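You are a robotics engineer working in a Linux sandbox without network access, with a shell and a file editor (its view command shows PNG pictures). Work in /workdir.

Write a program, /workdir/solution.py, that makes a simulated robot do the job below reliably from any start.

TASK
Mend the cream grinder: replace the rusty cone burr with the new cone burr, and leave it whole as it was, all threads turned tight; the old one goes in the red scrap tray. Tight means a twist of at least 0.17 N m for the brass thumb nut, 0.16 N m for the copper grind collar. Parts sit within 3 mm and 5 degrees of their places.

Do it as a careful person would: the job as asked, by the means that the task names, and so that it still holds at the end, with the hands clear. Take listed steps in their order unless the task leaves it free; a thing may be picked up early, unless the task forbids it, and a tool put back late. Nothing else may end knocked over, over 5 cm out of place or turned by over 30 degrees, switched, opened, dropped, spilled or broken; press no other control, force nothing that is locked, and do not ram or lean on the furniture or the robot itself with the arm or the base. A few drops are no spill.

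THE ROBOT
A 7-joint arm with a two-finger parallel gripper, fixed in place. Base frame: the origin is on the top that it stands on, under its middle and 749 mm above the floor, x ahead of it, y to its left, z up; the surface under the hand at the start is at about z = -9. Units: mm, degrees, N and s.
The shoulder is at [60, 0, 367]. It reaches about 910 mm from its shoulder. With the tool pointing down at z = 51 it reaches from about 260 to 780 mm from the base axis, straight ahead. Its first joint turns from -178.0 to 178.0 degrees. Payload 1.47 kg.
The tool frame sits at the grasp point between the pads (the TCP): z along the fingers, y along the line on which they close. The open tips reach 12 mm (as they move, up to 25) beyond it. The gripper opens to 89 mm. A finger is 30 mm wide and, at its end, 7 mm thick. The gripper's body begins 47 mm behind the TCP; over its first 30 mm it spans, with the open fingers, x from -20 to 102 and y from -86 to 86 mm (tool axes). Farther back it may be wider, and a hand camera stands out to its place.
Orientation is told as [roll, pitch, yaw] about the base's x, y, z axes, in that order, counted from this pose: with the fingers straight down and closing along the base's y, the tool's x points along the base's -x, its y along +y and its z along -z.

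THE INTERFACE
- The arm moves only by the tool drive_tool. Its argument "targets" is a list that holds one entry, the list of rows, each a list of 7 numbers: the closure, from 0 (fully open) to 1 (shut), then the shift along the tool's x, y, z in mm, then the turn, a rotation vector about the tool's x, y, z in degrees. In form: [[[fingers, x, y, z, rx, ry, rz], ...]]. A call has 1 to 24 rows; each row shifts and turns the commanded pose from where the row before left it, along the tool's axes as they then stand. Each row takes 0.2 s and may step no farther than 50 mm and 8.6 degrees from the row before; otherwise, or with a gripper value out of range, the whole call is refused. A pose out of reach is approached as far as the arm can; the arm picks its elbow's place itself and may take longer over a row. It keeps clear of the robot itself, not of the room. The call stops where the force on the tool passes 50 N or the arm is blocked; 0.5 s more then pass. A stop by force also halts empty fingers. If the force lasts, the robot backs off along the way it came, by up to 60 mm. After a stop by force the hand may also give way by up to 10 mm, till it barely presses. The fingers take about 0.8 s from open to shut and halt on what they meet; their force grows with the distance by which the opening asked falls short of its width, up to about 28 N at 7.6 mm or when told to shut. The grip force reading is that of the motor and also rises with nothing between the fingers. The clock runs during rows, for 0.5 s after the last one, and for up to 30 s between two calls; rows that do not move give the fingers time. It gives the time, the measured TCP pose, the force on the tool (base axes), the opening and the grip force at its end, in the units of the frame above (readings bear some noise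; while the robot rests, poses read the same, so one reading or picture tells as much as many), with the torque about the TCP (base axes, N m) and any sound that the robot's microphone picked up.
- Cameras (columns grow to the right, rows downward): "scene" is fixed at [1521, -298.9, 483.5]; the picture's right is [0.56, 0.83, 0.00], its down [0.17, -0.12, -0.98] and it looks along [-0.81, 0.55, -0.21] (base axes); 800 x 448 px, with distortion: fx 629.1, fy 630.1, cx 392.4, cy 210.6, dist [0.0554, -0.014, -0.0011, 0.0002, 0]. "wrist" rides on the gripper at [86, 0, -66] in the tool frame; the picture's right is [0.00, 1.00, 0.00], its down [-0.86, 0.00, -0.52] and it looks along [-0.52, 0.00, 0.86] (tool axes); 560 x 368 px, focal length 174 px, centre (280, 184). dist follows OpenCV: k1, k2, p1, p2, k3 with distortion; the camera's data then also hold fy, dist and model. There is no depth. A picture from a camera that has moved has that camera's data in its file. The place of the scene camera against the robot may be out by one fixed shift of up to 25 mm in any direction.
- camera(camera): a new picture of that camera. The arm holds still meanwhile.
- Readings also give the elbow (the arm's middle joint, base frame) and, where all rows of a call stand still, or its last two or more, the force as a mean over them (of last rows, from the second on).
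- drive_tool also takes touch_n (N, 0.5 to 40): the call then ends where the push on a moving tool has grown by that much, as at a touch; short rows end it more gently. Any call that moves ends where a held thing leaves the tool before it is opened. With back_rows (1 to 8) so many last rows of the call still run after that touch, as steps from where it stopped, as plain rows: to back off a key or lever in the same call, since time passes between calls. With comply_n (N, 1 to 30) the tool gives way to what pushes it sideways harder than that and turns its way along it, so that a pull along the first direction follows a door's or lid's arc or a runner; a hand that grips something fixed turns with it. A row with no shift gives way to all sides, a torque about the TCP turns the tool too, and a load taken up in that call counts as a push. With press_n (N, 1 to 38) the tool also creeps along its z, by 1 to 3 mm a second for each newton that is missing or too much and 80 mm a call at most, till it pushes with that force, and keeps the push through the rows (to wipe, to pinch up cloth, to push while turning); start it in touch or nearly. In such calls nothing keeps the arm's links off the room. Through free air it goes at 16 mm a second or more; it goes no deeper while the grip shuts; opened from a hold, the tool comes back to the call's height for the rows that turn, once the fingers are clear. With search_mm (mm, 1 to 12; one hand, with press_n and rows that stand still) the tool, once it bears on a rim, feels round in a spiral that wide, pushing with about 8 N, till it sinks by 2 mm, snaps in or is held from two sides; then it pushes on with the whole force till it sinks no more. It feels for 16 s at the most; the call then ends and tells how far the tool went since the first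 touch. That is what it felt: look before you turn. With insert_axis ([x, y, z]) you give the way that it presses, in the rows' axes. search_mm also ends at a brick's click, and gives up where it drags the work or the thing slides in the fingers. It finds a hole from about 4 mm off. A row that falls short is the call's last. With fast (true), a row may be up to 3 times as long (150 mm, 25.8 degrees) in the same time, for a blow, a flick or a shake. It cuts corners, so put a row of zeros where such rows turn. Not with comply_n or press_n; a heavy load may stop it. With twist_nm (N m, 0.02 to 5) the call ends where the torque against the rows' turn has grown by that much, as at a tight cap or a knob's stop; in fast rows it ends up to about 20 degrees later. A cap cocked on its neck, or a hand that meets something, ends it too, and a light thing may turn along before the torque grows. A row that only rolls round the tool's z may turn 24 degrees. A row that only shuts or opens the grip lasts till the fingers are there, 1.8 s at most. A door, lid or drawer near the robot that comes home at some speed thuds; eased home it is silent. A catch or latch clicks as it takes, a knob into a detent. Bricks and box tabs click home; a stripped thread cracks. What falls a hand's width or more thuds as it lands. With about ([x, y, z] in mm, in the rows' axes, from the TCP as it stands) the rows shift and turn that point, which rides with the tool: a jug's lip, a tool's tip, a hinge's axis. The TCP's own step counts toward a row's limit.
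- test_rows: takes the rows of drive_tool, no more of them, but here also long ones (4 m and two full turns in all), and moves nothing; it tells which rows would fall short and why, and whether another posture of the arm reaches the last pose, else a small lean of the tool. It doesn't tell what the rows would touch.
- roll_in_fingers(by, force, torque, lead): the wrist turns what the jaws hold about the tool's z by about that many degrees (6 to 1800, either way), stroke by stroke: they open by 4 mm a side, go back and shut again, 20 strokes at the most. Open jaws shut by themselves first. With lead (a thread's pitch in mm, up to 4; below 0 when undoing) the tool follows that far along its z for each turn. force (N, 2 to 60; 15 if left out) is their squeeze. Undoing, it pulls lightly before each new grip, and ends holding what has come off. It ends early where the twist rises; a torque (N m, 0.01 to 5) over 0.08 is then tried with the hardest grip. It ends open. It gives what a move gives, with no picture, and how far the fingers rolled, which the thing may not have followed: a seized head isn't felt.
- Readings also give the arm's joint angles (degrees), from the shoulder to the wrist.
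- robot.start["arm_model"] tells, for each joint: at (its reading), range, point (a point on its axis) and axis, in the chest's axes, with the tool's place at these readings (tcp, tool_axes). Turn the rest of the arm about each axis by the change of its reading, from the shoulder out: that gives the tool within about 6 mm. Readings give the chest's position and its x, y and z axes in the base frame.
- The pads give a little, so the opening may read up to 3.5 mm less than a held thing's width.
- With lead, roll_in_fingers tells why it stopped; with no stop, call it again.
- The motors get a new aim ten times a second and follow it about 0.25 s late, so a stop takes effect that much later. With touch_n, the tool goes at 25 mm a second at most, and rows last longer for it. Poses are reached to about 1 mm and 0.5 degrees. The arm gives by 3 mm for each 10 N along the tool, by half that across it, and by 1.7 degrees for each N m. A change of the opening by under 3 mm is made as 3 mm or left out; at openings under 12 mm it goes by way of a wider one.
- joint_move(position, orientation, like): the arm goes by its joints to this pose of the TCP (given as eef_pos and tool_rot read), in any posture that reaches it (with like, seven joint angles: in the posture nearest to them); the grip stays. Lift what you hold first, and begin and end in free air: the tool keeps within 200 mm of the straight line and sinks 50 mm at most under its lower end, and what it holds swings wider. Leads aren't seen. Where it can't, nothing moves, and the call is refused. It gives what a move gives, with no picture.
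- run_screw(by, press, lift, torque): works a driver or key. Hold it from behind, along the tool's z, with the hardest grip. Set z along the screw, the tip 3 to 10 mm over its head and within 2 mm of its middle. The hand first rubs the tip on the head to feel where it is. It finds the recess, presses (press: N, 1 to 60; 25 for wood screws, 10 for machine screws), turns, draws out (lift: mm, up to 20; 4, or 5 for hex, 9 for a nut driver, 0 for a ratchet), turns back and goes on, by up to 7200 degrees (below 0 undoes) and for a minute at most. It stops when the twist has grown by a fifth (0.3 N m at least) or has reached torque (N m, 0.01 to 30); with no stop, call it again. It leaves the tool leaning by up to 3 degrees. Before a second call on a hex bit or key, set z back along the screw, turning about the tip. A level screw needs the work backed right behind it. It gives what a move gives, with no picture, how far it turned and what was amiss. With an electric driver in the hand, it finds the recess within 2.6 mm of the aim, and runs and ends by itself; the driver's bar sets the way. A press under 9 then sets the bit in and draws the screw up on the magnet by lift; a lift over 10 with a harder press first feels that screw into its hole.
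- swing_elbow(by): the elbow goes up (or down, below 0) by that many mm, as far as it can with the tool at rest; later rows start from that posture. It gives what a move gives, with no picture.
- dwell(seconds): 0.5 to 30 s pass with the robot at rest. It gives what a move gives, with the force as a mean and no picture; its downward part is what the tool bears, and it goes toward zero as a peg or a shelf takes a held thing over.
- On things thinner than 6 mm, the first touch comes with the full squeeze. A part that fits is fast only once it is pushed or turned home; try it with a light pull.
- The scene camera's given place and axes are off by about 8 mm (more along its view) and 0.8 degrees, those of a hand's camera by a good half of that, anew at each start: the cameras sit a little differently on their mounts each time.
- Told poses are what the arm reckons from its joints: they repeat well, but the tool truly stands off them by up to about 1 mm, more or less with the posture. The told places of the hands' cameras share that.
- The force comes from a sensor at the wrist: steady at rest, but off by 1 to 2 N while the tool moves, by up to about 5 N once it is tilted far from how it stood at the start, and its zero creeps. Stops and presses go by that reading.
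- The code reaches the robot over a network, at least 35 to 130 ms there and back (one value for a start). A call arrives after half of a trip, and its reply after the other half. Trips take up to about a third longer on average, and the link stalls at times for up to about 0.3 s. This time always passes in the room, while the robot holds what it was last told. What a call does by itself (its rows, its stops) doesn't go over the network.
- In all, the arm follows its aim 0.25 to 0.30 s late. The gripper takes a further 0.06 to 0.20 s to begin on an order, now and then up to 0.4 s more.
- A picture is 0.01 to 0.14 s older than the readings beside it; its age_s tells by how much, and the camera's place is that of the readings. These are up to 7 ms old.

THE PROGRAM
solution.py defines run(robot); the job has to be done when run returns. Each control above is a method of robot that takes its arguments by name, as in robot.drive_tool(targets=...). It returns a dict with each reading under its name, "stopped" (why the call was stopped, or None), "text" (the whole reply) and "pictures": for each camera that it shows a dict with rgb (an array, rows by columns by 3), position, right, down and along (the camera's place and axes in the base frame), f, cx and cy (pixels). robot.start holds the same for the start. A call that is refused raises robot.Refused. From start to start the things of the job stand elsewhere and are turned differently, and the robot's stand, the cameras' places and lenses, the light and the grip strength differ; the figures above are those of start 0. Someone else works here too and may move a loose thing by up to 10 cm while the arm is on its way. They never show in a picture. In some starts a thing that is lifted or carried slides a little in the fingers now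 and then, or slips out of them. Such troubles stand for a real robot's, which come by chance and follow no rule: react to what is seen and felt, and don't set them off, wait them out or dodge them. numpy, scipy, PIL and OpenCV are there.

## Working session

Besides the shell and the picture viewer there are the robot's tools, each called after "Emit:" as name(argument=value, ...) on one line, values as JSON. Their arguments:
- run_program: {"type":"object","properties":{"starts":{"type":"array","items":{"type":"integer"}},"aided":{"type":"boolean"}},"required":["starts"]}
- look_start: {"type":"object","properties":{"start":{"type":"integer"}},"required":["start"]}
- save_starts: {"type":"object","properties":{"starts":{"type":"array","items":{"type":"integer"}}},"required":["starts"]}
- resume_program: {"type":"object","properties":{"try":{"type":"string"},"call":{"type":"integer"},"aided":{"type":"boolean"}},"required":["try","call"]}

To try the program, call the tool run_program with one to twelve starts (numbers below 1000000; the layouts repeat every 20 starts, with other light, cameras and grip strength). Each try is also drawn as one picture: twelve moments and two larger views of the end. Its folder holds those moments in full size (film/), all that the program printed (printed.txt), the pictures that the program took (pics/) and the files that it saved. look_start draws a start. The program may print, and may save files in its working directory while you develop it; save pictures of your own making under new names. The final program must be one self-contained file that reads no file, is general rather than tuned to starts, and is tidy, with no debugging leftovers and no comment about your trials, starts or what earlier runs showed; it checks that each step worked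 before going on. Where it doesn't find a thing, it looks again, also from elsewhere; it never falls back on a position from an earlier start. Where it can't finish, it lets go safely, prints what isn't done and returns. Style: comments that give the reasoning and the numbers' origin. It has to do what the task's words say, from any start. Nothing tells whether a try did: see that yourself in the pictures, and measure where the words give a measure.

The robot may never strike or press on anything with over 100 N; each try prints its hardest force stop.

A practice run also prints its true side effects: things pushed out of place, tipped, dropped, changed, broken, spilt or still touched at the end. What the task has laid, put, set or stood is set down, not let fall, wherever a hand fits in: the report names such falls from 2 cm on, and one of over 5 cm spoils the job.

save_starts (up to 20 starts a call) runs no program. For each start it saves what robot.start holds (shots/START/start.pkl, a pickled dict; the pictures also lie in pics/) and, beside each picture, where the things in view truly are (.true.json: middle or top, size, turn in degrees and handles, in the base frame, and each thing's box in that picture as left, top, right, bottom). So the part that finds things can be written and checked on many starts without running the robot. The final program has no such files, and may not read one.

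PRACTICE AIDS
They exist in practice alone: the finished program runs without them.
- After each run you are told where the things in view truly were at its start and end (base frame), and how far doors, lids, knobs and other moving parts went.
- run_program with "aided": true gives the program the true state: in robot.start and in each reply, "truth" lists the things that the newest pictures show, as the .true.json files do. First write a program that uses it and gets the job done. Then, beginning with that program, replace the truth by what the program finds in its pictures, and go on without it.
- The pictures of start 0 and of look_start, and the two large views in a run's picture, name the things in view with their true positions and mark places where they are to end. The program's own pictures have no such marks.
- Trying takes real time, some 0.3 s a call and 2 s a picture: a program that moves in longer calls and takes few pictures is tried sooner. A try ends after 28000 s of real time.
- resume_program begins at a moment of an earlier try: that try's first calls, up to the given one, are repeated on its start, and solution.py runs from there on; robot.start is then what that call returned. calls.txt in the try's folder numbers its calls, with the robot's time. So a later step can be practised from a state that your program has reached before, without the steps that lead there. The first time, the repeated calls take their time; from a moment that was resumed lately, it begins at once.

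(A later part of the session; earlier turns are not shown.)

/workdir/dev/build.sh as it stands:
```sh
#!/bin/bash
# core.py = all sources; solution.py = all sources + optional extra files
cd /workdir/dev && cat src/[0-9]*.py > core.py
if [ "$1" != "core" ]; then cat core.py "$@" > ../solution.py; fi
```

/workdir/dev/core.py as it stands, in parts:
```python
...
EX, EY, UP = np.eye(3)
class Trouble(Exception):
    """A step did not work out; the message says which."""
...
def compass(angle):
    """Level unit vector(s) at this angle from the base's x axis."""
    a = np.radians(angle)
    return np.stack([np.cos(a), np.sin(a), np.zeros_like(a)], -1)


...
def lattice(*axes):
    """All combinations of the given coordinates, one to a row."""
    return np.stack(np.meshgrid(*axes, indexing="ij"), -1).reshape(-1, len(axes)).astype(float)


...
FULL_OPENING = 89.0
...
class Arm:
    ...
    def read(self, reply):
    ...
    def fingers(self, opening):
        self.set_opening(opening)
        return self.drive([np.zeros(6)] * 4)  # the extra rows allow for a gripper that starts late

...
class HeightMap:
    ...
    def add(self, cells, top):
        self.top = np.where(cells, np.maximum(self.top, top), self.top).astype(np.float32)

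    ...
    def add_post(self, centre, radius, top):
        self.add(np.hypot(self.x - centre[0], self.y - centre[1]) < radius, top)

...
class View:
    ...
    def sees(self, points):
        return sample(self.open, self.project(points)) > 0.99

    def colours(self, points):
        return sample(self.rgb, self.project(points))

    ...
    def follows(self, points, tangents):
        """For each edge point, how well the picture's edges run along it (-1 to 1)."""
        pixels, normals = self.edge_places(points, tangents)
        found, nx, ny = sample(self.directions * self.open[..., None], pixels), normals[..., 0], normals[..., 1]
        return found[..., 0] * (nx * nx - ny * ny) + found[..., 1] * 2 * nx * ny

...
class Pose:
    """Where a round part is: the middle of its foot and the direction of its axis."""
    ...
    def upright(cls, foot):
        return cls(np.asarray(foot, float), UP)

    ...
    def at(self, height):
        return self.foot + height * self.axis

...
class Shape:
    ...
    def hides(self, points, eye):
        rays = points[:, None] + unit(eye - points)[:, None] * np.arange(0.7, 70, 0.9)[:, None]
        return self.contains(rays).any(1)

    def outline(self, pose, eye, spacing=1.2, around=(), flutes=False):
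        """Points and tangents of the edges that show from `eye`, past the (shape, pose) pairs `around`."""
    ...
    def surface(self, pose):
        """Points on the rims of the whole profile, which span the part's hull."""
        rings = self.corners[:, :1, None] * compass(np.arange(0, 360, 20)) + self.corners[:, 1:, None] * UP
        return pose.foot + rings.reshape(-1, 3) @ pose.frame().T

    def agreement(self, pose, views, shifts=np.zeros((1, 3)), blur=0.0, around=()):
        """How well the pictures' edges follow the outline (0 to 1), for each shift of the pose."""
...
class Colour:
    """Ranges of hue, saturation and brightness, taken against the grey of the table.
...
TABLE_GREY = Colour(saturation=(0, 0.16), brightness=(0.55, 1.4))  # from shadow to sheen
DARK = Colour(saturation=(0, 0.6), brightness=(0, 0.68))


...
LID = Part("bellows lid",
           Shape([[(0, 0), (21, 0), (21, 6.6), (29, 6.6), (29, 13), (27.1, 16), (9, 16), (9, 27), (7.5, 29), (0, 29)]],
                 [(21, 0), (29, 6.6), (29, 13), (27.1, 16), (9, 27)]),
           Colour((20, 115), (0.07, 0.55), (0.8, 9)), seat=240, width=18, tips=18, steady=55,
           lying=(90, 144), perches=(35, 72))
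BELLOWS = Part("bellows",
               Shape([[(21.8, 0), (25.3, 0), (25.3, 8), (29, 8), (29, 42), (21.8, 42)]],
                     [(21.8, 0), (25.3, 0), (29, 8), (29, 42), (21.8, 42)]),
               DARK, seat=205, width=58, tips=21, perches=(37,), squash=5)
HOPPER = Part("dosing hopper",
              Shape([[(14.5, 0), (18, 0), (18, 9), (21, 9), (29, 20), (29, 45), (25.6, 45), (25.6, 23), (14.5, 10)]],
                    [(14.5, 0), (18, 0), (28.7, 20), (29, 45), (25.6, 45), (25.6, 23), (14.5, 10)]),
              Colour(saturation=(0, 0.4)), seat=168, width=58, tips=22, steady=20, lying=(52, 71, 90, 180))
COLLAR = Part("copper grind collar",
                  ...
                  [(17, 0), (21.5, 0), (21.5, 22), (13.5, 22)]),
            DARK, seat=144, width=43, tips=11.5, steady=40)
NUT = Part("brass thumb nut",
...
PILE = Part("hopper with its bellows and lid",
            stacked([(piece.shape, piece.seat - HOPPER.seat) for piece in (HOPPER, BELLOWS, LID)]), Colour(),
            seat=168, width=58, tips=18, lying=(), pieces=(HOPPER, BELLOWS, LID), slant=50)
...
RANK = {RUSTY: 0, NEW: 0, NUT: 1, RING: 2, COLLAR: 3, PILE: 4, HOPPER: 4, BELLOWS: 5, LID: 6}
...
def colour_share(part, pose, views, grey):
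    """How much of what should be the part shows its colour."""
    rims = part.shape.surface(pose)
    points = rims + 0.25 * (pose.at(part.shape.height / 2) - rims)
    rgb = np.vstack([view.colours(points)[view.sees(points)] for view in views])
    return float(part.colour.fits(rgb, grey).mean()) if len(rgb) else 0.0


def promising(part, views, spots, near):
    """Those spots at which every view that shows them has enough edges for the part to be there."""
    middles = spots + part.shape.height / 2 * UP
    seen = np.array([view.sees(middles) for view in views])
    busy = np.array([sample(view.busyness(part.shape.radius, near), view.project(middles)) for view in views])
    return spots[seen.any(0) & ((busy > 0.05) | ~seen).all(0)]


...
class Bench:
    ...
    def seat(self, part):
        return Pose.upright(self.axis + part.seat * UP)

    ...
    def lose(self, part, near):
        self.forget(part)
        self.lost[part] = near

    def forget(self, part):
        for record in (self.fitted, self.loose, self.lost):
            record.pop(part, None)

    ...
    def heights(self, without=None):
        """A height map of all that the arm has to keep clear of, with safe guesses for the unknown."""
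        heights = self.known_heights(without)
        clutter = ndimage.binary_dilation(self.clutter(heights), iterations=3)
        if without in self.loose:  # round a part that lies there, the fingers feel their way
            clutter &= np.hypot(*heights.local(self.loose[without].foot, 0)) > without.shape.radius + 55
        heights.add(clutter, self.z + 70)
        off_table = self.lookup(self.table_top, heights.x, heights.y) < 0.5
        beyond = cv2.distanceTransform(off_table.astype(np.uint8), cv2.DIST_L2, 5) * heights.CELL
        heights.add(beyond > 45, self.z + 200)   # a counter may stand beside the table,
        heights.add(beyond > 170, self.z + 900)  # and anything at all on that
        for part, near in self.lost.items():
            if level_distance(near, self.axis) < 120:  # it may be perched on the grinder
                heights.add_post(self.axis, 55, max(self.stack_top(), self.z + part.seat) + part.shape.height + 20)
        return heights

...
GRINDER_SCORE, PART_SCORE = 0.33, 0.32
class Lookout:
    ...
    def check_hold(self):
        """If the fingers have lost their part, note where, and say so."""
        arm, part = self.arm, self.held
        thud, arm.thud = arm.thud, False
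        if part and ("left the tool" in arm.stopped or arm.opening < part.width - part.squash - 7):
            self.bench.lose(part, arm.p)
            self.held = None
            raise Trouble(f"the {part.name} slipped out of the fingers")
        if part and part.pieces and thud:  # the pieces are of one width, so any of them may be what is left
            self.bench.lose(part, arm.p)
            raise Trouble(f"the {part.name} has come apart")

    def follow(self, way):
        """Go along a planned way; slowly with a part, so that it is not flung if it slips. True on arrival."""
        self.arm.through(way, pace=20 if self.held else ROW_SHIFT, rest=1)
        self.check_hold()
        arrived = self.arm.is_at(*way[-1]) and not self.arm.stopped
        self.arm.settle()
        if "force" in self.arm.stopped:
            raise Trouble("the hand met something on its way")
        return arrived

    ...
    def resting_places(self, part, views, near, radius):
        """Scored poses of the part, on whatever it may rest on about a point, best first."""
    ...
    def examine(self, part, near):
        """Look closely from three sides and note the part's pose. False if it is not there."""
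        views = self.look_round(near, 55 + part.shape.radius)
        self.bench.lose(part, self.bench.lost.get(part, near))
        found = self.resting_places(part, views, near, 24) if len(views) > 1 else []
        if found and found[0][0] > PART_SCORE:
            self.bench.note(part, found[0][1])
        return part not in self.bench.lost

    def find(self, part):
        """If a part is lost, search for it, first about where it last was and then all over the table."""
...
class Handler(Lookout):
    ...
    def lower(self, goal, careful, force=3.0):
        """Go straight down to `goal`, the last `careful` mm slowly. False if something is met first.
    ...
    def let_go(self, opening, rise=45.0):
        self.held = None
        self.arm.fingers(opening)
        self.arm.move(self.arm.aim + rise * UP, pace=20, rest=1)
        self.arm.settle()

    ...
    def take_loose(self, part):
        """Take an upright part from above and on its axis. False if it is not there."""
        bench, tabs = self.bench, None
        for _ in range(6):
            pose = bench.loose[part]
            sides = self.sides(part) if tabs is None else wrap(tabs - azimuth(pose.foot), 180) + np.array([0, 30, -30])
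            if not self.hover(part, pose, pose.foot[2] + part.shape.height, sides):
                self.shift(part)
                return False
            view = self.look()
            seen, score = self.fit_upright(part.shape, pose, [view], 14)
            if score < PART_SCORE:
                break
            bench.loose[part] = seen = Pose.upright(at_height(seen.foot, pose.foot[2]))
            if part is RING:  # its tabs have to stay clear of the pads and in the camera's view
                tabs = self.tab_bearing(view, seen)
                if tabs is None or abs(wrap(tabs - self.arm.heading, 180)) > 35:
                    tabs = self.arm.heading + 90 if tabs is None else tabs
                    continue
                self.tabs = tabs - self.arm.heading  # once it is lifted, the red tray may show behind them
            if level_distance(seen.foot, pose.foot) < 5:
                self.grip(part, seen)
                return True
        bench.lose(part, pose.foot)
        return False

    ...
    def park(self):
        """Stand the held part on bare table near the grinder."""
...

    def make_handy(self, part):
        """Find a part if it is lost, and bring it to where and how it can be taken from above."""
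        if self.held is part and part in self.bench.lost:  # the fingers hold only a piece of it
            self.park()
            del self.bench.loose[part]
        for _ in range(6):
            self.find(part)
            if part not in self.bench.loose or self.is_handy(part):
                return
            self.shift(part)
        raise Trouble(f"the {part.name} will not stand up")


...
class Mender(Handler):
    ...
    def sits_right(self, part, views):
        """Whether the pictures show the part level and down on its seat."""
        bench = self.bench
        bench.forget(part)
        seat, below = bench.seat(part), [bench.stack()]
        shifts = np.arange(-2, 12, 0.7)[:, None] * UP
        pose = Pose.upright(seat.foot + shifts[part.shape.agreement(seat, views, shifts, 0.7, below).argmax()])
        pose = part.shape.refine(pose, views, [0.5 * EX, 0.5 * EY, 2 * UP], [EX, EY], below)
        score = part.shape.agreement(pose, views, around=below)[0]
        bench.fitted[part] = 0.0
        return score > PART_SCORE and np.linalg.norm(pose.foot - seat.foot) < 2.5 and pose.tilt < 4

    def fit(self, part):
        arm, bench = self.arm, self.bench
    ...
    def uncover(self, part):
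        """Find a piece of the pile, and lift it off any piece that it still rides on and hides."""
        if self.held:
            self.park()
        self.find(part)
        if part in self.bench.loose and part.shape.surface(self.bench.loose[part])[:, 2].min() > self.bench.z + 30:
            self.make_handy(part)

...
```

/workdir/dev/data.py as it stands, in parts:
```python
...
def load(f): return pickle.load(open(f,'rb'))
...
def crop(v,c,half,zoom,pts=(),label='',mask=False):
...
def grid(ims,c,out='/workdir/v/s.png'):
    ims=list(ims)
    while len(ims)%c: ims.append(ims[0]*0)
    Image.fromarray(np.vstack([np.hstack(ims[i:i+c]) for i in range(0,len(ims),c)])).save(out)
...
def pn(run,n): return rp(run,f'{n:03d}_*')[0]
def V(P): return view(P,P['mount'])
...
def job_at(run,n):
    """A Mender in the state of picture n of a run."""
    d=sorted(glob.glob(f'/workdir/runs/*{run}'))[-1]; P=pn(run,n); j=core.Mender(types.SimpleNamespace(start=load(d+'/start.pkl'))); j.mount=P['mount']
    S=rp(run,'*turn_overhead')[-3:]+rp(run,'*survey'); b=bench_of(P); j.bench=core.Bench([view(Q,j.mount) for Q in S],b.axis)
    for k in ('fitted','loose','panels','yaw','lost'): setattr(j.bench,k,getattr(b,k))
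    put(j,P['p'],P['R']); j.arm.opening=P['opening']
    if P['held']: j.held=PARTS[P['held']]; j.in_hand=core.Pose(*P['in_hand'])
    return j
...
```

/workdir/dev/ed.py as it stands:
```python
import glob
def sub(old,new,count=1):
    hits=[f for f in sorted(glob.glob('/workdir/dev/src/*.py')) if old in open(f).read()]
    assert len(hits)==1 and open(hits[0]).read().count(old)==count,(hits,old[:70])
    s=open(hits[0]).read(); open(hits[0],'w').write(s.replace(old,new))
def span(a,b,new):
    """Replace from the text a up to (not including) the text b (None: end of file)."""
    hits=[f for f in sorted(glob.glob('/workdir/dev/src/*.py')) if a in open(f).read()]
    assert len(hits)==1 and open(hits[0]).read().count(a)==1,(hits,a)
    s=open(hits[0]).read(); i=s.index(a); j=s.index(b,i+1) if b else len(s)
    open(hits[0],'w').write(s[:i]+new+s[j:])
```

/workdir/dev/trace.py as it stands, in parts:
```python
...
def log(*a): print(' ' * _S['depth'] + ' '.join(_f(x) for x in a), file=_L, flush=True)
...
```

```bash
cd /workdir; n=$(grep -n '>examine lid' runs/047_start18/log.txt | head -1 | cut -d: -f1); sed -n "$((n)),$((n+60))p" runs/047_start18/log.txt | grep -v 'rz-\?11[0-9]' | cut -c1-190; echo ======; grep -v '^ *#' runs/047_start4/log.txt | cut -c1-200 | sed -n '30,200p' | grep -v 'right_elbow\|>find\|>make_handy' | tail -32 | head -22;  echo ======; grep -v '^ *#' runs/047_start5/log.txt | cut -c1-200 | sed -n '20,200p' | grep -v 'right_elbow\|>find\|>make_handy' | head -40
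```

```text
  >examine lid [267.4 -253.6 83.4]
   #97 t225 2r d[-30.5 1.7 14.4] rz5 | [260.7 -267.2 167.1] H(64.2 l0.0,-0.1) F [-0.2 0.2 -0.2] T0.01 o89.0    
   #98 pic 28 examine
   #101 pic 29 examine
   #104 pic 30 examine
   =resting_places lid -> ((0.70, P([267.5 -254.0 68.8] t0.6@54)), (0.44, P([267.7 -253.7 68.8] t10.4@55)), (0.26, P([266.5 -253.3 32.5] t5.4@-21)), (0.20, P([267.8 -251.2 29.4] t142.9@-107)
 >make_handy lid
  >find lid
  >shift lid
   #106 t240 6r d[14.2 3.3 -8.0] rz-35 | [267.7 -253.5 175.9] H(-130.6 l-0.4,0.2) F [-0.4 0.3 -0.4] T0.01 o35.8    
   #107 t243 12r d[-0.5 0.0 57.2] rz0 touch_n=4.00 | [267.6 -254.1 117.9] H(-130.6 l-0.4,0.2) F [-0.3 0.0 0.0] T0.02 o35.8    
   #108 t244 4r d[-0.5 0.2 6.0] rz0 touch_n=3.00 | [267.6 -254.0 111.9] H(-130.7 l-0.4,0.3) F [-0.2 0.2 -0.1] T0.02 o35.8    
    #109 t246 4r d[0.0 0.0 0.0] rz0 | [267.6 -254.0 111.9] H(-130.7 l-0.4,0.3) F [-0.3 0.2 0.1] T0.01 o17.9    
   =shut_on P([-0.3 0.0 43.1] t179.9@-180) None 27.80
   #110 t248 3r d[0.2 -0.0 -25.0] rz0 | [267.3 -253.7 137.1] H(-130.6 l-0.4,0.2) F [-0.3 0.0 -0.2] T0.00 o17.9  true[268.0, -253.0, 108.0] tilt0  
   >set_down [195.3 -313.5 40.4] H(-66.7 l0.0,-0.0)
    #112 t250 9r d[68.3 53.5 69.3] rz-64 | [194.5 -314.2 67.9] H(-66.7 l-0.1,0.1) F [-0.1 0.1 -0.5] T0.02 o17.9  true[195.0, -313.0, 40.0] tilt5  
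    #113 t252 5r d[-0.1 -0.4 22.8] rz0 touch_n=4.00 | [195.2 -313.9 44.8] H(-66.8 l-0.1,0.1) F [-0.1 0.3 -0.3] T0.01 o17.9  true[195.0, -313.0, 17.0] tilt5  
    #114 t253 16r d[-0.3 -0.2 25.0] rz0 touch_n=3.00 | [195.8 -314.1 39.8] H(-66.7 l-0.1,0.1) F [-0.2 0.2 -0.4] T0.02 o17.9 row 5: touch true[196.0, -313.0, 12.0] tilt4  
    #115 t255 4r d[0.0 0.0 0.0] rz0 | [195.8 -314.2 39.8] H(-66.7 l-0.1,0.1) F [-0.3 0.3 -0.1] T0.01 o51.5    
    #116 t256 3r d[0.0 0.0 -35.0] rz0 | [195.5 -313.7 74.1] H(-66.8 l-0.1,0.1) F [-0.2 0.1 -0.4] T0.01 o51.5    
   >examine lid [195.6 -313.9 11.8]
    #119 pic 31 examine
    #122 pic 32 examine
    #125 pic 33 examine
    =resting_places lid -> ((0.73, P([195.2 -313.8 -3.6] t0.7@40)), (0.26, P([195.5 -305.2 24.5] t145.9@-87)), (0.26, P([203.5 -318.5 24.2] t143.5@152)), (0.24, P([204.3 -314.6 23.4] t143.9@
  >find lid
>uncover bellows
 >find bellows
  #127 t275 5r d[-46.3 145.9 -86.2] rz-3 | [266.0 -455.5 181.0] H(50.7 l0.2,0.1) F [-0.2 0.3 -0.2] T0.02 o89.0    
  #128 pic 34 find
  #131 pic 35 find
  #134 pic 36 find
  =resting_places bellows -> ((0.25, P([228.6 -277.9 24.8] t91.3@-123)), (0.19, P([220.9 -273.2 26.3] t93.8@-104)), (0.19, P([209.8 -311.3 22.0] t84.5@67)), (0.19, P([234.0 -281.2 24.3] t92.
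  >examine bellows [217.1 -295.5 24.4]
   #136 t310 5r d[54.0 150.7 73.2] rz-2 | [231.3 -294.2 108.9] H(-177.0 l-0.1,-0.0) F [-0.1 0.2 -0.2] T0.01 o89.0    
   #137 pic 37 examine
   #140 pic 38 examine
   #143 pic 39 examine
   =resting_places bellows -> ((0.28, P([228.6 -268.1 25.2] t93.0@-122)), (0.24, P([202.8 -306.8 26.1] t91.1@56)), (0.22, P([211.5 -305.4 23.6] t89.3@67)), (0.17, P([238.2 -260.4 25.7] t90.4
  #145 t328 10r d[-238.1 286.2 -73.4] rz10 | [264.7 -674.0 181.7] H(43.3 l0.1,0.1) F [-0.4 0.1 -0.1] T0.01 o89.0    
  #146 pic 40 find
  #148 t334 20r d[21.2 -28.0 0.0] rz135 | [276.7 -648.4 181.7] H(-92.1 l-0.1,-0.2) F [-0.5 0.1 0.2] T0.01 o89.0    
  #149 pic 41 find
  #151 t337 13r d[1.6 -19.6 0.0] rz95 | [291.1 -665.6 181.8] H(173.1 l0.1,-0.2) F [-0.1 0.2 0.0] T0.01 o89.0    
  #152 pic 42 find
  =resting_places bellows -> ((0.05, P([161.4 -515.5 23.0] t84.2@-169)), (0.03, P([130.3 -521.5 23.8] t87.2@0)), (0.03, P([186.2 -553.7 24.8] t87.7@-101)), (0.03, P([132.8 -539.2 26.1] t89.1
  #154 t347 13r d[-34.3 455.4 0.2] rz-26 | [290.3 -219.1 182.2] H(-161.1 l0.2,-0.0) F [-0.3 0.3 -0.2] T0.01 o89.0    
  #155 pic 43 find
  #158 pic 44 find
  >right_elbow [270.2 -237.9 181.7] H(68.9 l0.0,-0.0)
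======
  >examine bellows [548.9 164.3 22.3]
   =resting_places bellows -> ((0.18, P([536.9 184.4 21.1] t90.8@-44)), (0.17, P([535.7 183.2 22.4] t90.7@-44)), (0.16, P([574.6 162.8 23.2] t88.8@137)), (0.09, P([566.2 138.2 14.9] t63.5@96)) ..40) 8
  =resting_places bellows -> ((0.15, P([404.7 249.2 16.2] t62.1@-38)), (0.12, P([427.2 147.9 -6.1] t3.1@149)), (0.12, P([428.3 152.6 35.9] t170.8@95)), (0.12, P([416.2 263.8 16.4] t62.5@-39)) ..42) 39
  =resting_places bellows -> ((0.53, P([578.4 -113.7 21.0] t89.7@73)), (0.53, P([578.6 -113.8 21.0] t89.7@73)), (0.44, P([590.7 -73.6 21.8] t90.4@-107)), (0.25, P([562.3 -83.5 19.8] t85.2@-14)) ..36) 
  >examine bellows [584.6 -93.6 21.1]
   =resting_places bellows -> ((0.60, P([578.6 -113.3 20.5] t89.6@73)), (0.41, P([590.5 -72.5 21.2] t91.0@-106)), (0.30, P([580.9 -110.1 12.3] t61.3@78)), (0.28, P([593.6 -73.3 19.3] t89.7@-115)) ..28
>uncover hopper
  =resting_places hopper -> ((0.34, P([567.0 126.6 12.4] t71.1@95)), (0.25, P([595.6 213.6 5.8] t45.7@-15)), (0.24, P([552.8 123.7 14.8] t73.3@93)), (0.19, P([387.1 234.7 6.9] t50.7@177)) ..55) 82s
  >examine hopper [565.1 147.8 19.7]
   =resting_places hopper -> ((0.40, P([566.7 126.3 13.0] t71.1@95)), (0.40, P([566.7 126.3 12.9] t71.1@95)), (0.19, P([571.9 127.1 12.2] t70.0@106)), (0.17, P([556.8 177.5 23.7] t90.2@-71)) ..24) 8s
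>fit hopper
  >shift hopper
  !!shift OutOfReach('the dosing hopper cannot be reached')
>fit hopper
   =resting_places hopper -> ((0.36, P([566.5 126.3 12.2] t70.9@95)), (0.27, P([580.1 156.8 8.9] t55.3@142)), (0.20, P([554.9 218.1 6.1] t55.4@146)), (0.18, P([541.6 157.7 23.2] t91.7@-14)) ..56) 83s
   >examine hopper [564.7 147.5 19.5]
    =resting_places hopper -> ((0.41, P([566.5 126.4 12.7] t71.2@95)), (0.41, P([566.6 126.4 12.6] t71.2@95)), (0.17, P([562.1 129.7 5.8] t52.2@81)), (0.17, P([589.6 163.5 16.2] t73.5@-171)) ..24) 8s
  >shift hopper
  !!shift OutOfReach('the dosing hopper cannot be reached')
>fit hopper
   =resting_places hopper -> ((0.35, P([566.8 126.2 12.8] t71.0@95)), (0.31, P([582.8 160.8 8.3] t55.2@142)), (0.19, P([541.0 152.4 23.4] t90.5@-6)), (0.17, P([541.6 158.4 22.9] t91.5@-15)) ..56) 80s
   >examine hopper [565.0 147.4 20.2]
======
 >park
  >set_down [396.1 23.2 26.9] H(107.3 l47.7,14.9)
>fit pile
 >take_loose pile
  =fit_upright -> (P([390.4 43.0 -6.0] t0.0@0), 0.56) 
  >grip pile P([390.4 43.0 -6.0] t0.0@0)
   =shut_on P([-12.1 0.0 36.2] t130.0@-0) None 27.40
 >insert pile
  >offer pile
  !!offer Trouble('the hopper with its bellows and lid slipped out of the fingers')
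>fit pile
   =resting_places pile -> ((0.49, P([441.2 85.0 -11.7] t0.7@-36)), (0.23, P([442.8 85.2 -9.1] t5.7@-33)), (0.17, P([477.3 157.5 9.5] t59.6@-116)), (0.15, P([576.4 80.5 14.9] t60.6@61)) ..48) 24s
   >examine pile [441.7 84.7 38.8]
    =resting_places pile -> ((0.40, P([442.9 84.7 -6.0] t0.6@-175)), (0.15, P([447.9 83.2 -7.1] t2.1@57)), (0.07, P([446.4 106.4 -5.3] t2.4@-66)), (0.04, P([449.0 102.6 -4.2] t1.4@-30))) 
 >take_loose pile
  =fit_upright -> (P([442.5 84.0 -6.0] t0.0@0), 0.52) 
  >grip pile P([442.5 84.0 -6.0] t0.0@0)
   =shut_on P([-12.2 0.0 35.8] t129.9@-0) None 27.70
 >insert pile
  >offer pile
   =sight_held P([-12.2 0.0 35.8] t129.9@-0) 6.25 27.90
    =fit_upright -> (P([400.5 208.8 136.0] t0.0@0), 0.53) 
   =sight_grinder True [399.9 208.5 -6.0] 257.75
  =fit_upright -> (P([400.9 207.4 136.0] t0.0@0), 0.32) 
 =sight_grinder False [399.9 208.5 -6.0] 257.75
 =sits_right False
 =sits_right False
!!fit Trouble('the hopper with its bellows and lid does not sit right')
>fit pile
   >follow_grinder
    =fit_upright -> (P([400.2 208.5 136.0] t0.0@0), 0.18) 
    =fit_upright -> (P([400.1 208.3 136.0] t0.0@0), 0.18) 
   !!follow_grinder Trouble('the grinder is not as it was left')
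   >examine pile [399.9 208.5 178.9]
    =resting_places pile -> ((0.42, P([397.9 207.3 156.0] t2.0@20)), (0.42, P([398.0 206.5 155.6] t2.3@34)), (0.30, P([408.1 227.8 162.4] t15.8@-110)), (0.27, P([384.9 228.4 163.8] t18.9@-52)) ..25) 8
  >shift pile
  !!shift OutOfReach('the hopper with its bellows and lid cannot be reached')
>fit pile
   >follow_grinder
    =fit_upright -> (P([400.0 208.5 136.0] t0.0@0), 0.18) 
```

```bash
cd /workdir/dev; ./build.sh core; python3 - <<'E'
from data import *
from core import *
import re
def test(run,ns,foot):
    Ps=[pn(run,n) for n in ns]; vs=[V(P) for P in Ps]; g=Ps[0]['bench']['grey']
    lid=Pose.upright(np.array(foot)+72*UP); play=np.linspace(-3,3,5)
    return round(colour_share(LID,lid,vs,g),2), round(LID.shape.agreement(lid,vs,lattice(play,play,play),0.7).max(),2), round(LID.shape.agreement(lid,vs,blur=0.7).max(),2)
print('no lid',test('047_start14',(14,15,16),(269.9,192.8,-8.1)),test('047_start14',(30,31,32),(501.4,145.7,160.1)),test('047_start14',(20,),(500.1,144,159.8)),test('047_start14',(21,22,23),(500.1,144,159.8)),test('047_start14',(17,),(271.1,192.1,-8.2)))
for d in sorted(glob.glob('/workdir/runs/047_*')):
    L=open(d+'/log.txt').read()
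    for m in re.finditer(r'>examine pile.*?=resting_places pile -> \(\(([\d.]+), P\(\[(.*?)\]',L,re.S):
        ns=[int(x) for x in re.findall(r'pic (\d+)',m.group(0))]
        print(d[-11:],m.group(1),test(d.split('/')[-1],ns,[float(x) for x in m.group(2).split()]))
for d in sorted(glob.glob('/workdir/runs/045_*')):
    f=sorted(glob.glob(d+'/p*_fit.pkl'))[-1]; P=load(f)
    print(d[-11:],test(d.split('/')[-1],[P['n']],P['bench']['axis']+168*UP))
E
```

```text
no lid (0.0, np.float64(0.25), np.float64(0.16)) (0.0, np.float64(0.26), np.float64(0.16)) (0.0, np.float64(0.25), np.float64(0.16)) (0.0, np.float64(0.27), np.float64(0.15)) (0.0, np.float64(0.57), np.float64(0.5))
047_start12 0.66 (1.0, np.float64(0.55), np.float64(0.52))
047_start14 0.42 (0.0, np.float64(0.25), np.float64(0.16))
047_start14 0.34 (0.0, np.float64(0.26), np.float64(0.16))
047_start16 0.73 (1.0, np.float64(0.58), np.float64(0.58))
/047_start3 0.72 (0.99, np.float64(0.56), np.float64(0.56))
/047_start5 0.40 (0.0, np.float64(0.2), np.float64(0.12))
/047_start5 0.42 (0.0, np.float64(0.4), np.float64(0.17))
/047_start5 0.42 (0.0, np.float64(0.37), np.float64(0.15))
/047_start7 0.70 (0.99, np.float64(0.52), np.float64(0.47))
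/047_start9 0.65 (1.0, np.float64(0.56), np.float64(0.39))
045_start53 (1.0, np.float64(0.57), np.float64(0.53))
045_start60 (0.99, np.float64(0.57), np.float64(0.37))
045_start61 (1.0, np.float64(0.58), np.float64(0.49))
045_start63 (1.0, np.float64(0.6), np.float64(0.55))
045_start65 (1.0, np.float64(0.58), np.float64(0.56))
045_start67 (1.0, np.float64(0.61), np.float64(0.55))
045_start69 (1.0, np.float64(0.63), np.float64(0.57))
045_start70 (0.96, np.float64(0.61), np.float64(0.55))
045_start71 (1.0, np.float64(0.59), np.float64(0.55))
045_start72 (1.0, np.float64(0.59), np.float64(0.55))
045_start74 (1.0, np.float64(0.57), np.float64(0.56))
045_start75 (1.0, np.float64(0.57), np.float64(0.55))
```

```bash
cd /workdir/dev; grep -n 'examine' ../runs/047_start7/log.txt | head -24 | cut -c1-80; grep -n 'examine' ../runs/047_start4/log.txt | tail -4 | cut -c1-80
```

```text
96:   >examine pile [662.4 65.4 48.6]
98:    #67 pic 15 examine
100:    #70 pic 16 examine
102:    #73 pic 17 examine
158:  >examine lid [660.6 145.6 13.3]
160:   #116 pic 28 examine
162:   #119 pic 29 examine
165:   #123 pic 30 examine
176:  >examine bellows [657.0 42.7 20.8]
178:   #135 pic 34 examine
180:   #138 pic 35 examine
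182:   #141 pic 36 examine
193:  >examine hopper [623.9 102.0 23.6]
195:   #153 pic 40 examine
197:   #156 pic 41 examine
200:   #160 pic 42 examine
227:   >examine hopper [627.1 104.2 24.9]
232:    #184 pic 46 examine
235:    #188 pic 47 examine
237:    #191 pic 48 examine
257:   >examine hopper [627.0 104.8 23.9]
259:    #210 pic 52 examine
261:    #213 pic 53 examine
263:    #216 pic 54 examine
291:   >examine hopper [565.1 147.4 20.5]
293:    #249 pic 69 examine
295:    #252 pic 70 examine
298:    #256 pic 71 examine
```

```bash
cd /workdir/dev; python3 - <<'E'
from data import *
from core import *
ims=[]
for run,ns,c in (('047_start7',(34,35,36),(657,43,21.)),('047_start7',(40,41,42),(625,102,26.)),('047_start4',(69,70,71),(565,148,20.))):
    ims+=[crop(V(pn(run,n)),c,70,3,label=str(n)) for n in ns]
    j=job_at(run,ns[0]); j.bench.forget(BELLOWS); j.bench.forget(HOPPER)
    for part in (HOPPER,BELLOWS):
        vs=[V(pn(run,n)) for n in ns]
        r=j.resting_places(part,vs,np.array(c),24)[0]
        print(run,ns,part.name,round(r[0],2),r[1].at(21),round(r[1].tilt),round(colour_share(part,r[1],vs,j.bench.grey),2), 'dark',round(colour_share(BELLOWS,r[1],vs,j.bench.grey),2))
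        rims=part.shape.surface(r[1]); pts=rims+0.25*(r[1].at(21)-rims)
        rgb=np.vstack([v.colours(pts)[v.sees(pts)] for v in vs])/j.bench.grey
        print('   V quantiles',np.quantile(rgb.max(1),[.05,.25,.5,.75,.95]))
grid(ims,3)
E
```

```text
047_start7 (34, 35, 36) dosing hopper 0.75 [657.13  42.75  19.17] 0 0.98 dark 0.38
   V quantiles [0.15 0.28 0.53 0.76 0.99]
047_start7 (34, 35, 36) bellows 0.34 [656.91  42.69  21.8 ] 180 0.49 dark 0.49
   V quantiles [0.19 0.55 0.68 0.8  1.06]
047_start7 (40, 41, 42) dosing hopper 0.35 [624.58 106.94  24.69] 92 1.0 dark 1.0
   V quantiles [0.17 0.24 0.28 0.33 0.39]
047_start7 (40, 41, 42) bellows 0.46 [623.87 102.6   26.32] 92 1.0 dark 1.0
   V quantiles [0.18 0.24 0.3  0.35 0.4 ]
047_start4 (69, 70, 71) dosing hopper 0.41 [564.97 146.04  19.6 ] 71 1.0 dark 0.09
   V quantiles [0.65 0.8  0.95 1.5  1.81]
047_start4 (69, 70, 71) bellows 0.1 [564.49 156.92  24.57] 63 0.2 dark 0.2
   V quantiles [0.24 0.74 0.87 1.29 1.79]
```

View /workdir/v/s.png

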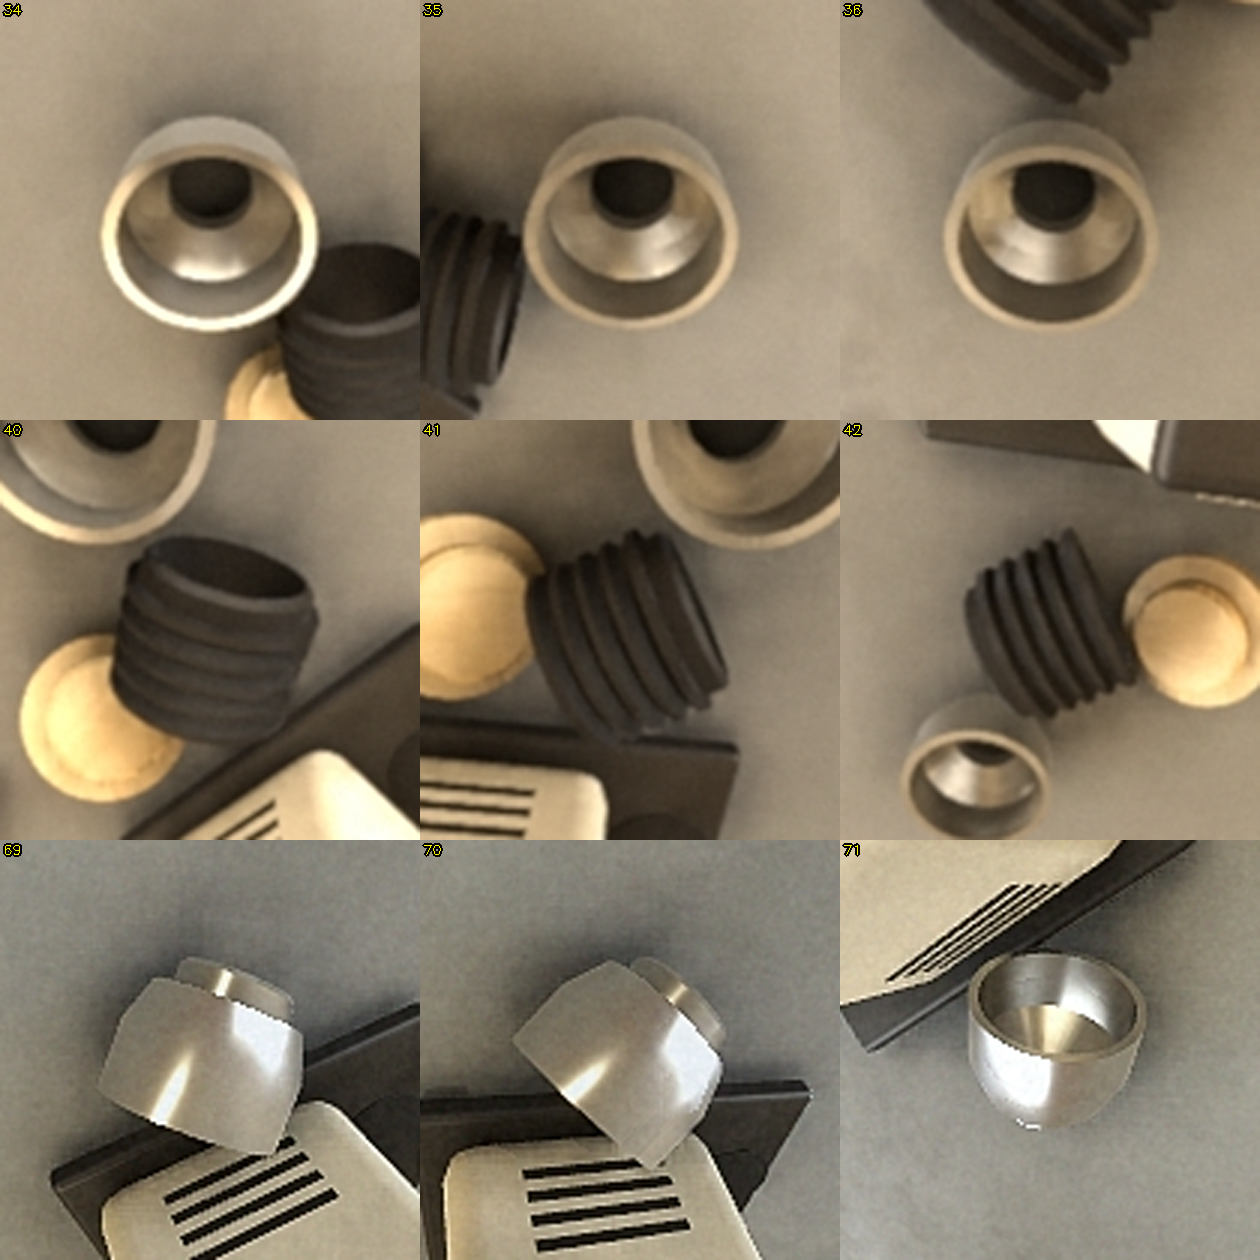

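```bash
cd /workdir/dev; python3 - <<'E'
from ed import *
sub('''               DARK, seat=205, width=58, tips=21, perches=(37,), squash=5)''',
    '''               Colour(brightness=(0, 0.5)), seat=205, width=58, tips=21, perches=(37,), squash=5)''')
sub('''              Colour(saturation=(0, 0.4)), seat=168, width=58, tips=22, steady=20, lying=(52, 71, 90, 180))''',
    '''              Colour(saturation=(0, 0.4), brightness=(0.42, 99)), seat=168, width=58, tips=22, steady=20,
              lying=(52, 71, 90, 180))''')
sub('''DARK = Colour(saturation=(0, 0.6), brightness=(0, 0.68))
''','')
sub('''            DARK, seat=144,''','''            Colour(saturation=(0, 0.6), brightness=(0, 0.68)), seat=144,''')
sub('''def promising(part, views, spots, near):''','''def is_whole(part, pose, views, grey):
    """A pile has much the same outline without its lid, so the lid has to show by its colour."""
    return not part.pieces or colour_share(LID, Pose(pose.at(LID.seat - part.seat), pose.axis), views, grey) > 0.3


def promising(part, views, spots, near):''')
sub('''        if found and found[0][0] > PART_SCORE:
''','''        if found and found[0][0] > PART_SCORE and is_whole(part, found[0][1], views, self.bench.grey):
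''')
sub('''        bench.fitted[part] = 0.0
        return score > PART_SCORE and np.linalg.norm(pose.foot - seat.foot) < 2.5 and pose.tilt < 4
''','''        bench.fitted[part] = 0.0
        return (score > PART_SCORE and is_whole(part, pose, views, bench.grey)
                and np.linalg.norm(pose.foot - seat.foot) < 2.5 and pose.tilt < 4)
''')
span('''        if part and ("left the tool" in arm.stopped or''','''    def follow(self, way):''','''        if not part or part in self.bench.lost:
            return
        # As a pile falls, the fingers may catch one of its upper pieces, and then only the sound tells.
        if "left the tool" in arm.stopped or arm.opening < part.width - part.squash - 7 or part.pieces and thud:
            self.bench.lose(part, arm.p)
            if not part.pieces:
                self.held = None
            raise Trouble(f"the {part.name} slipped out of the fingers")

''')
span('''    def make_handy(self, part):''','''        for _ in range(6):
            self.find(part)''','''    def put_down_rest(self, part):
        """Put down whatever piece of a fallen pile has stayed in the fingers."""
        arm = self.arm
        arm.fingers(0)
        if arm.opening > 6 and self.lower(arm.aim - 8 * UP, 8):  # there is one, and nothing bears it
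            self.park()
            self.bench.lose(part, self.bench.loose[part].at(part.shape.height))
        else:
            self.let_go(FULL_OPENING)

    def make_handy(self, part):
        """Find a part if it is lost, and bring it to where and how it can be taken from above."""
        if self.held in self.bench.lost:
            self.put_down_rest(self.held)
''')
sub('''        for part, near in self.lost.items():
''','''        for part, near in self.lost.items():
            if RANK[part] >= RANK[PILE]:  # pieces of the pile may still stand on one another there
                heights.add_post(near, PILE.shape.radius, min(near[2], self.z + PILE.shape.height))
''')
sub('''        self.find(part)
        if part in self.bench.loose and part.shape.surface(self.bench.loose[part])[:, 2].min() > self.bench.z + 30:
            self.make_handy(part)
''','''        self.find(part)
        if part in bench.loose and part.shape.surface(bench.loose[part])[:, 2].min() > bench.z + 30:
            bench.lost.update((piece, bench.loose[part].foot) for piece in PILE.pieces if piece in bench.lost)
            self.make_handy(part)
''')
sub('''        """Find a piece of the pile, and lift it off any piece that it still rides on and hides."""
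''','''        """Find a piece of the pile, and lift it off any piece that it still rides on and hides."""
        bench = self.bench
''')
E
./build.sh core; python3 - <<'E'
from data import *
from core import *
import re
for d in sorted(glob.glob('/workdir/runs/04[1237]_*')):
    L=open(d+'/log.txt').read(); run=d.split('/')[-1]; seen=set()
    for m in re.finditer(r'>examine (hopper|bellows) .*?=resting_places \w+ -> \(\(([\d.]+), P\(\[(.*?)\] t([\d.]+)@(-?\d+)',L,re.S):
        ns=[int(x) for x in re.findall(r'pic (\d+)',m.group(0))][-3:]
        if float(m.group(2))<0.3: continue
        part=HOPPER if m.group(1)=='hopper' else BELLOWS
        t=np.radians(float(m.group(4))); pose=Pose(np.array(m.group(3).split(),float),np.sin(t)*compass(float(m.group(5)))+np.cos(t)*UP)
        key=(part.name,tuple((pose.at(21)//15).tolist()))
        if key in seen: continue
        seen.add(key)
        Ps=[pn(run,n) for n in ns]; tr=Ps[-1]['truth'][part.name]
        print(run,m.group(1),m.group(2),'tilt',m.group(4),'true',tr['tilt'],'err',round(np.linalg.norm(pose.at(part.shape.height/2)-tr['centre'])),'share',round(colour_share(part,pose,[V(P) for P in Ps],Ps[0]['bench']['grey']),2))
E
```

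```text
041_start9 bellows 0.63 tilt 90.0 true 90 err 1 share 1.0
041_start9 bellows 0.66 tilt 90.6 true 90 err 2 share 1.0
041_start9 bellows 0.79 tilt 0.1 true 0 err 0 share 1.0
042_start11 bellows 0.41 tilt 90.0 true 90 err 2 share 0.83
042_start11 hopper 0.34 tilt 86.2 true 87 err 1 share 0.96
042_start13 bellows 0.36 tilt 90.5 true 90 err 16 share 0.82
042_start13 hopper 0.40 tilt 86.3 true 87 err 1 share 0.97
042_start13 hopper 0.72 tilt 0.1 true 0 err 1 share 0.63
042_start13 bellows 0.59 tilt 90.3 true 90 err 1 share 1.0
042_start15 bellows 0.87 tilt 0.1 true 0 err 0 share 1.0
042_start15 bellows 0.83 tilt 0.2 true 0 err 0 share 1.0
042_start15 hopper 0.75 tilt 0.1 true 0 err 1 share 0.7
042_start15 hopper 0.73 tilt 0.0 true 0 err 1 share 0.61
043_start53 bellows 0.30 tilt 30.1 true 145 err 6 share 1.0
043_start53 hopper 0.45 tilt 6.8 true 11 err 1 share 0.62
047_start2 bellows 0.33 tilt 90.2 true 90 err 1 share 0.74
047_start2 hopper 0.32 tilt 89.9 true 87 err 2 share 0.93
047_start2 bellows 0.83 tilt 0.1 true 0 err 0 share 0.95
047_start2 hopper 0.77 tilt 0.1 true 0 err 1 share 0.59
047_start4 bellows 0.60 tilt 89.6 true 90 err 2 share 0.93
047_start4 hopper 0.40 tilt 71.1 true 71 err 2 share 1.0
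047_start5 bellows 0.67 tilt 0.4 true 0 err 1 share 1.0
047_start7 bellows 0.34 tilt 179.8 true 90 err 68 share 0.22
047_start7 hopper 0.34 tilt 91.7 true 0 err 70 share 0.01
047_start7 hopper 0.38 tilt 90.3 true 0 err 66 share 0.04
```

```bash
cd /workdir/dev; python3 - <<'E'
from data import *
from core import *
import re
ims=[]
for run in ('047_start4','047_start2','042_start11'):
    d='/workdir/runs/'+run; L=open(d+'/log.txt').read()
    m=re.search(r'>examine (hopper) .*?=resting_places \w+ -> \(\(([\d.]+), P\(\[(.*?)\] t([\d.]+)@(-?\d+)',L,re.S)
    ns=[int(x) for x in re.findall(r'pic (\d+)',m.group(0))][-3:]
    t=np.radians(float(m.group(4))); pose=Pose(np.array(m.group(3).split(),float),np.sin(t)*compass(float(m.group(5)))+np.cos(t)*UP)
    for n in ns:
        v=V(pn(run,n)); pts,tan=HOPPER.shape.outline(pose,v.eye); f=v.follows(pts,tan)
        ims.append(crop(v,pose.at(22),50,5,[pts[f>0.4],pts[f<=0.4]],f'{n} {HOPPER.shape.agreement(pose,[v])[0]:.2f}'))
grid(ims,3)
E
```

```text
(no output)
```

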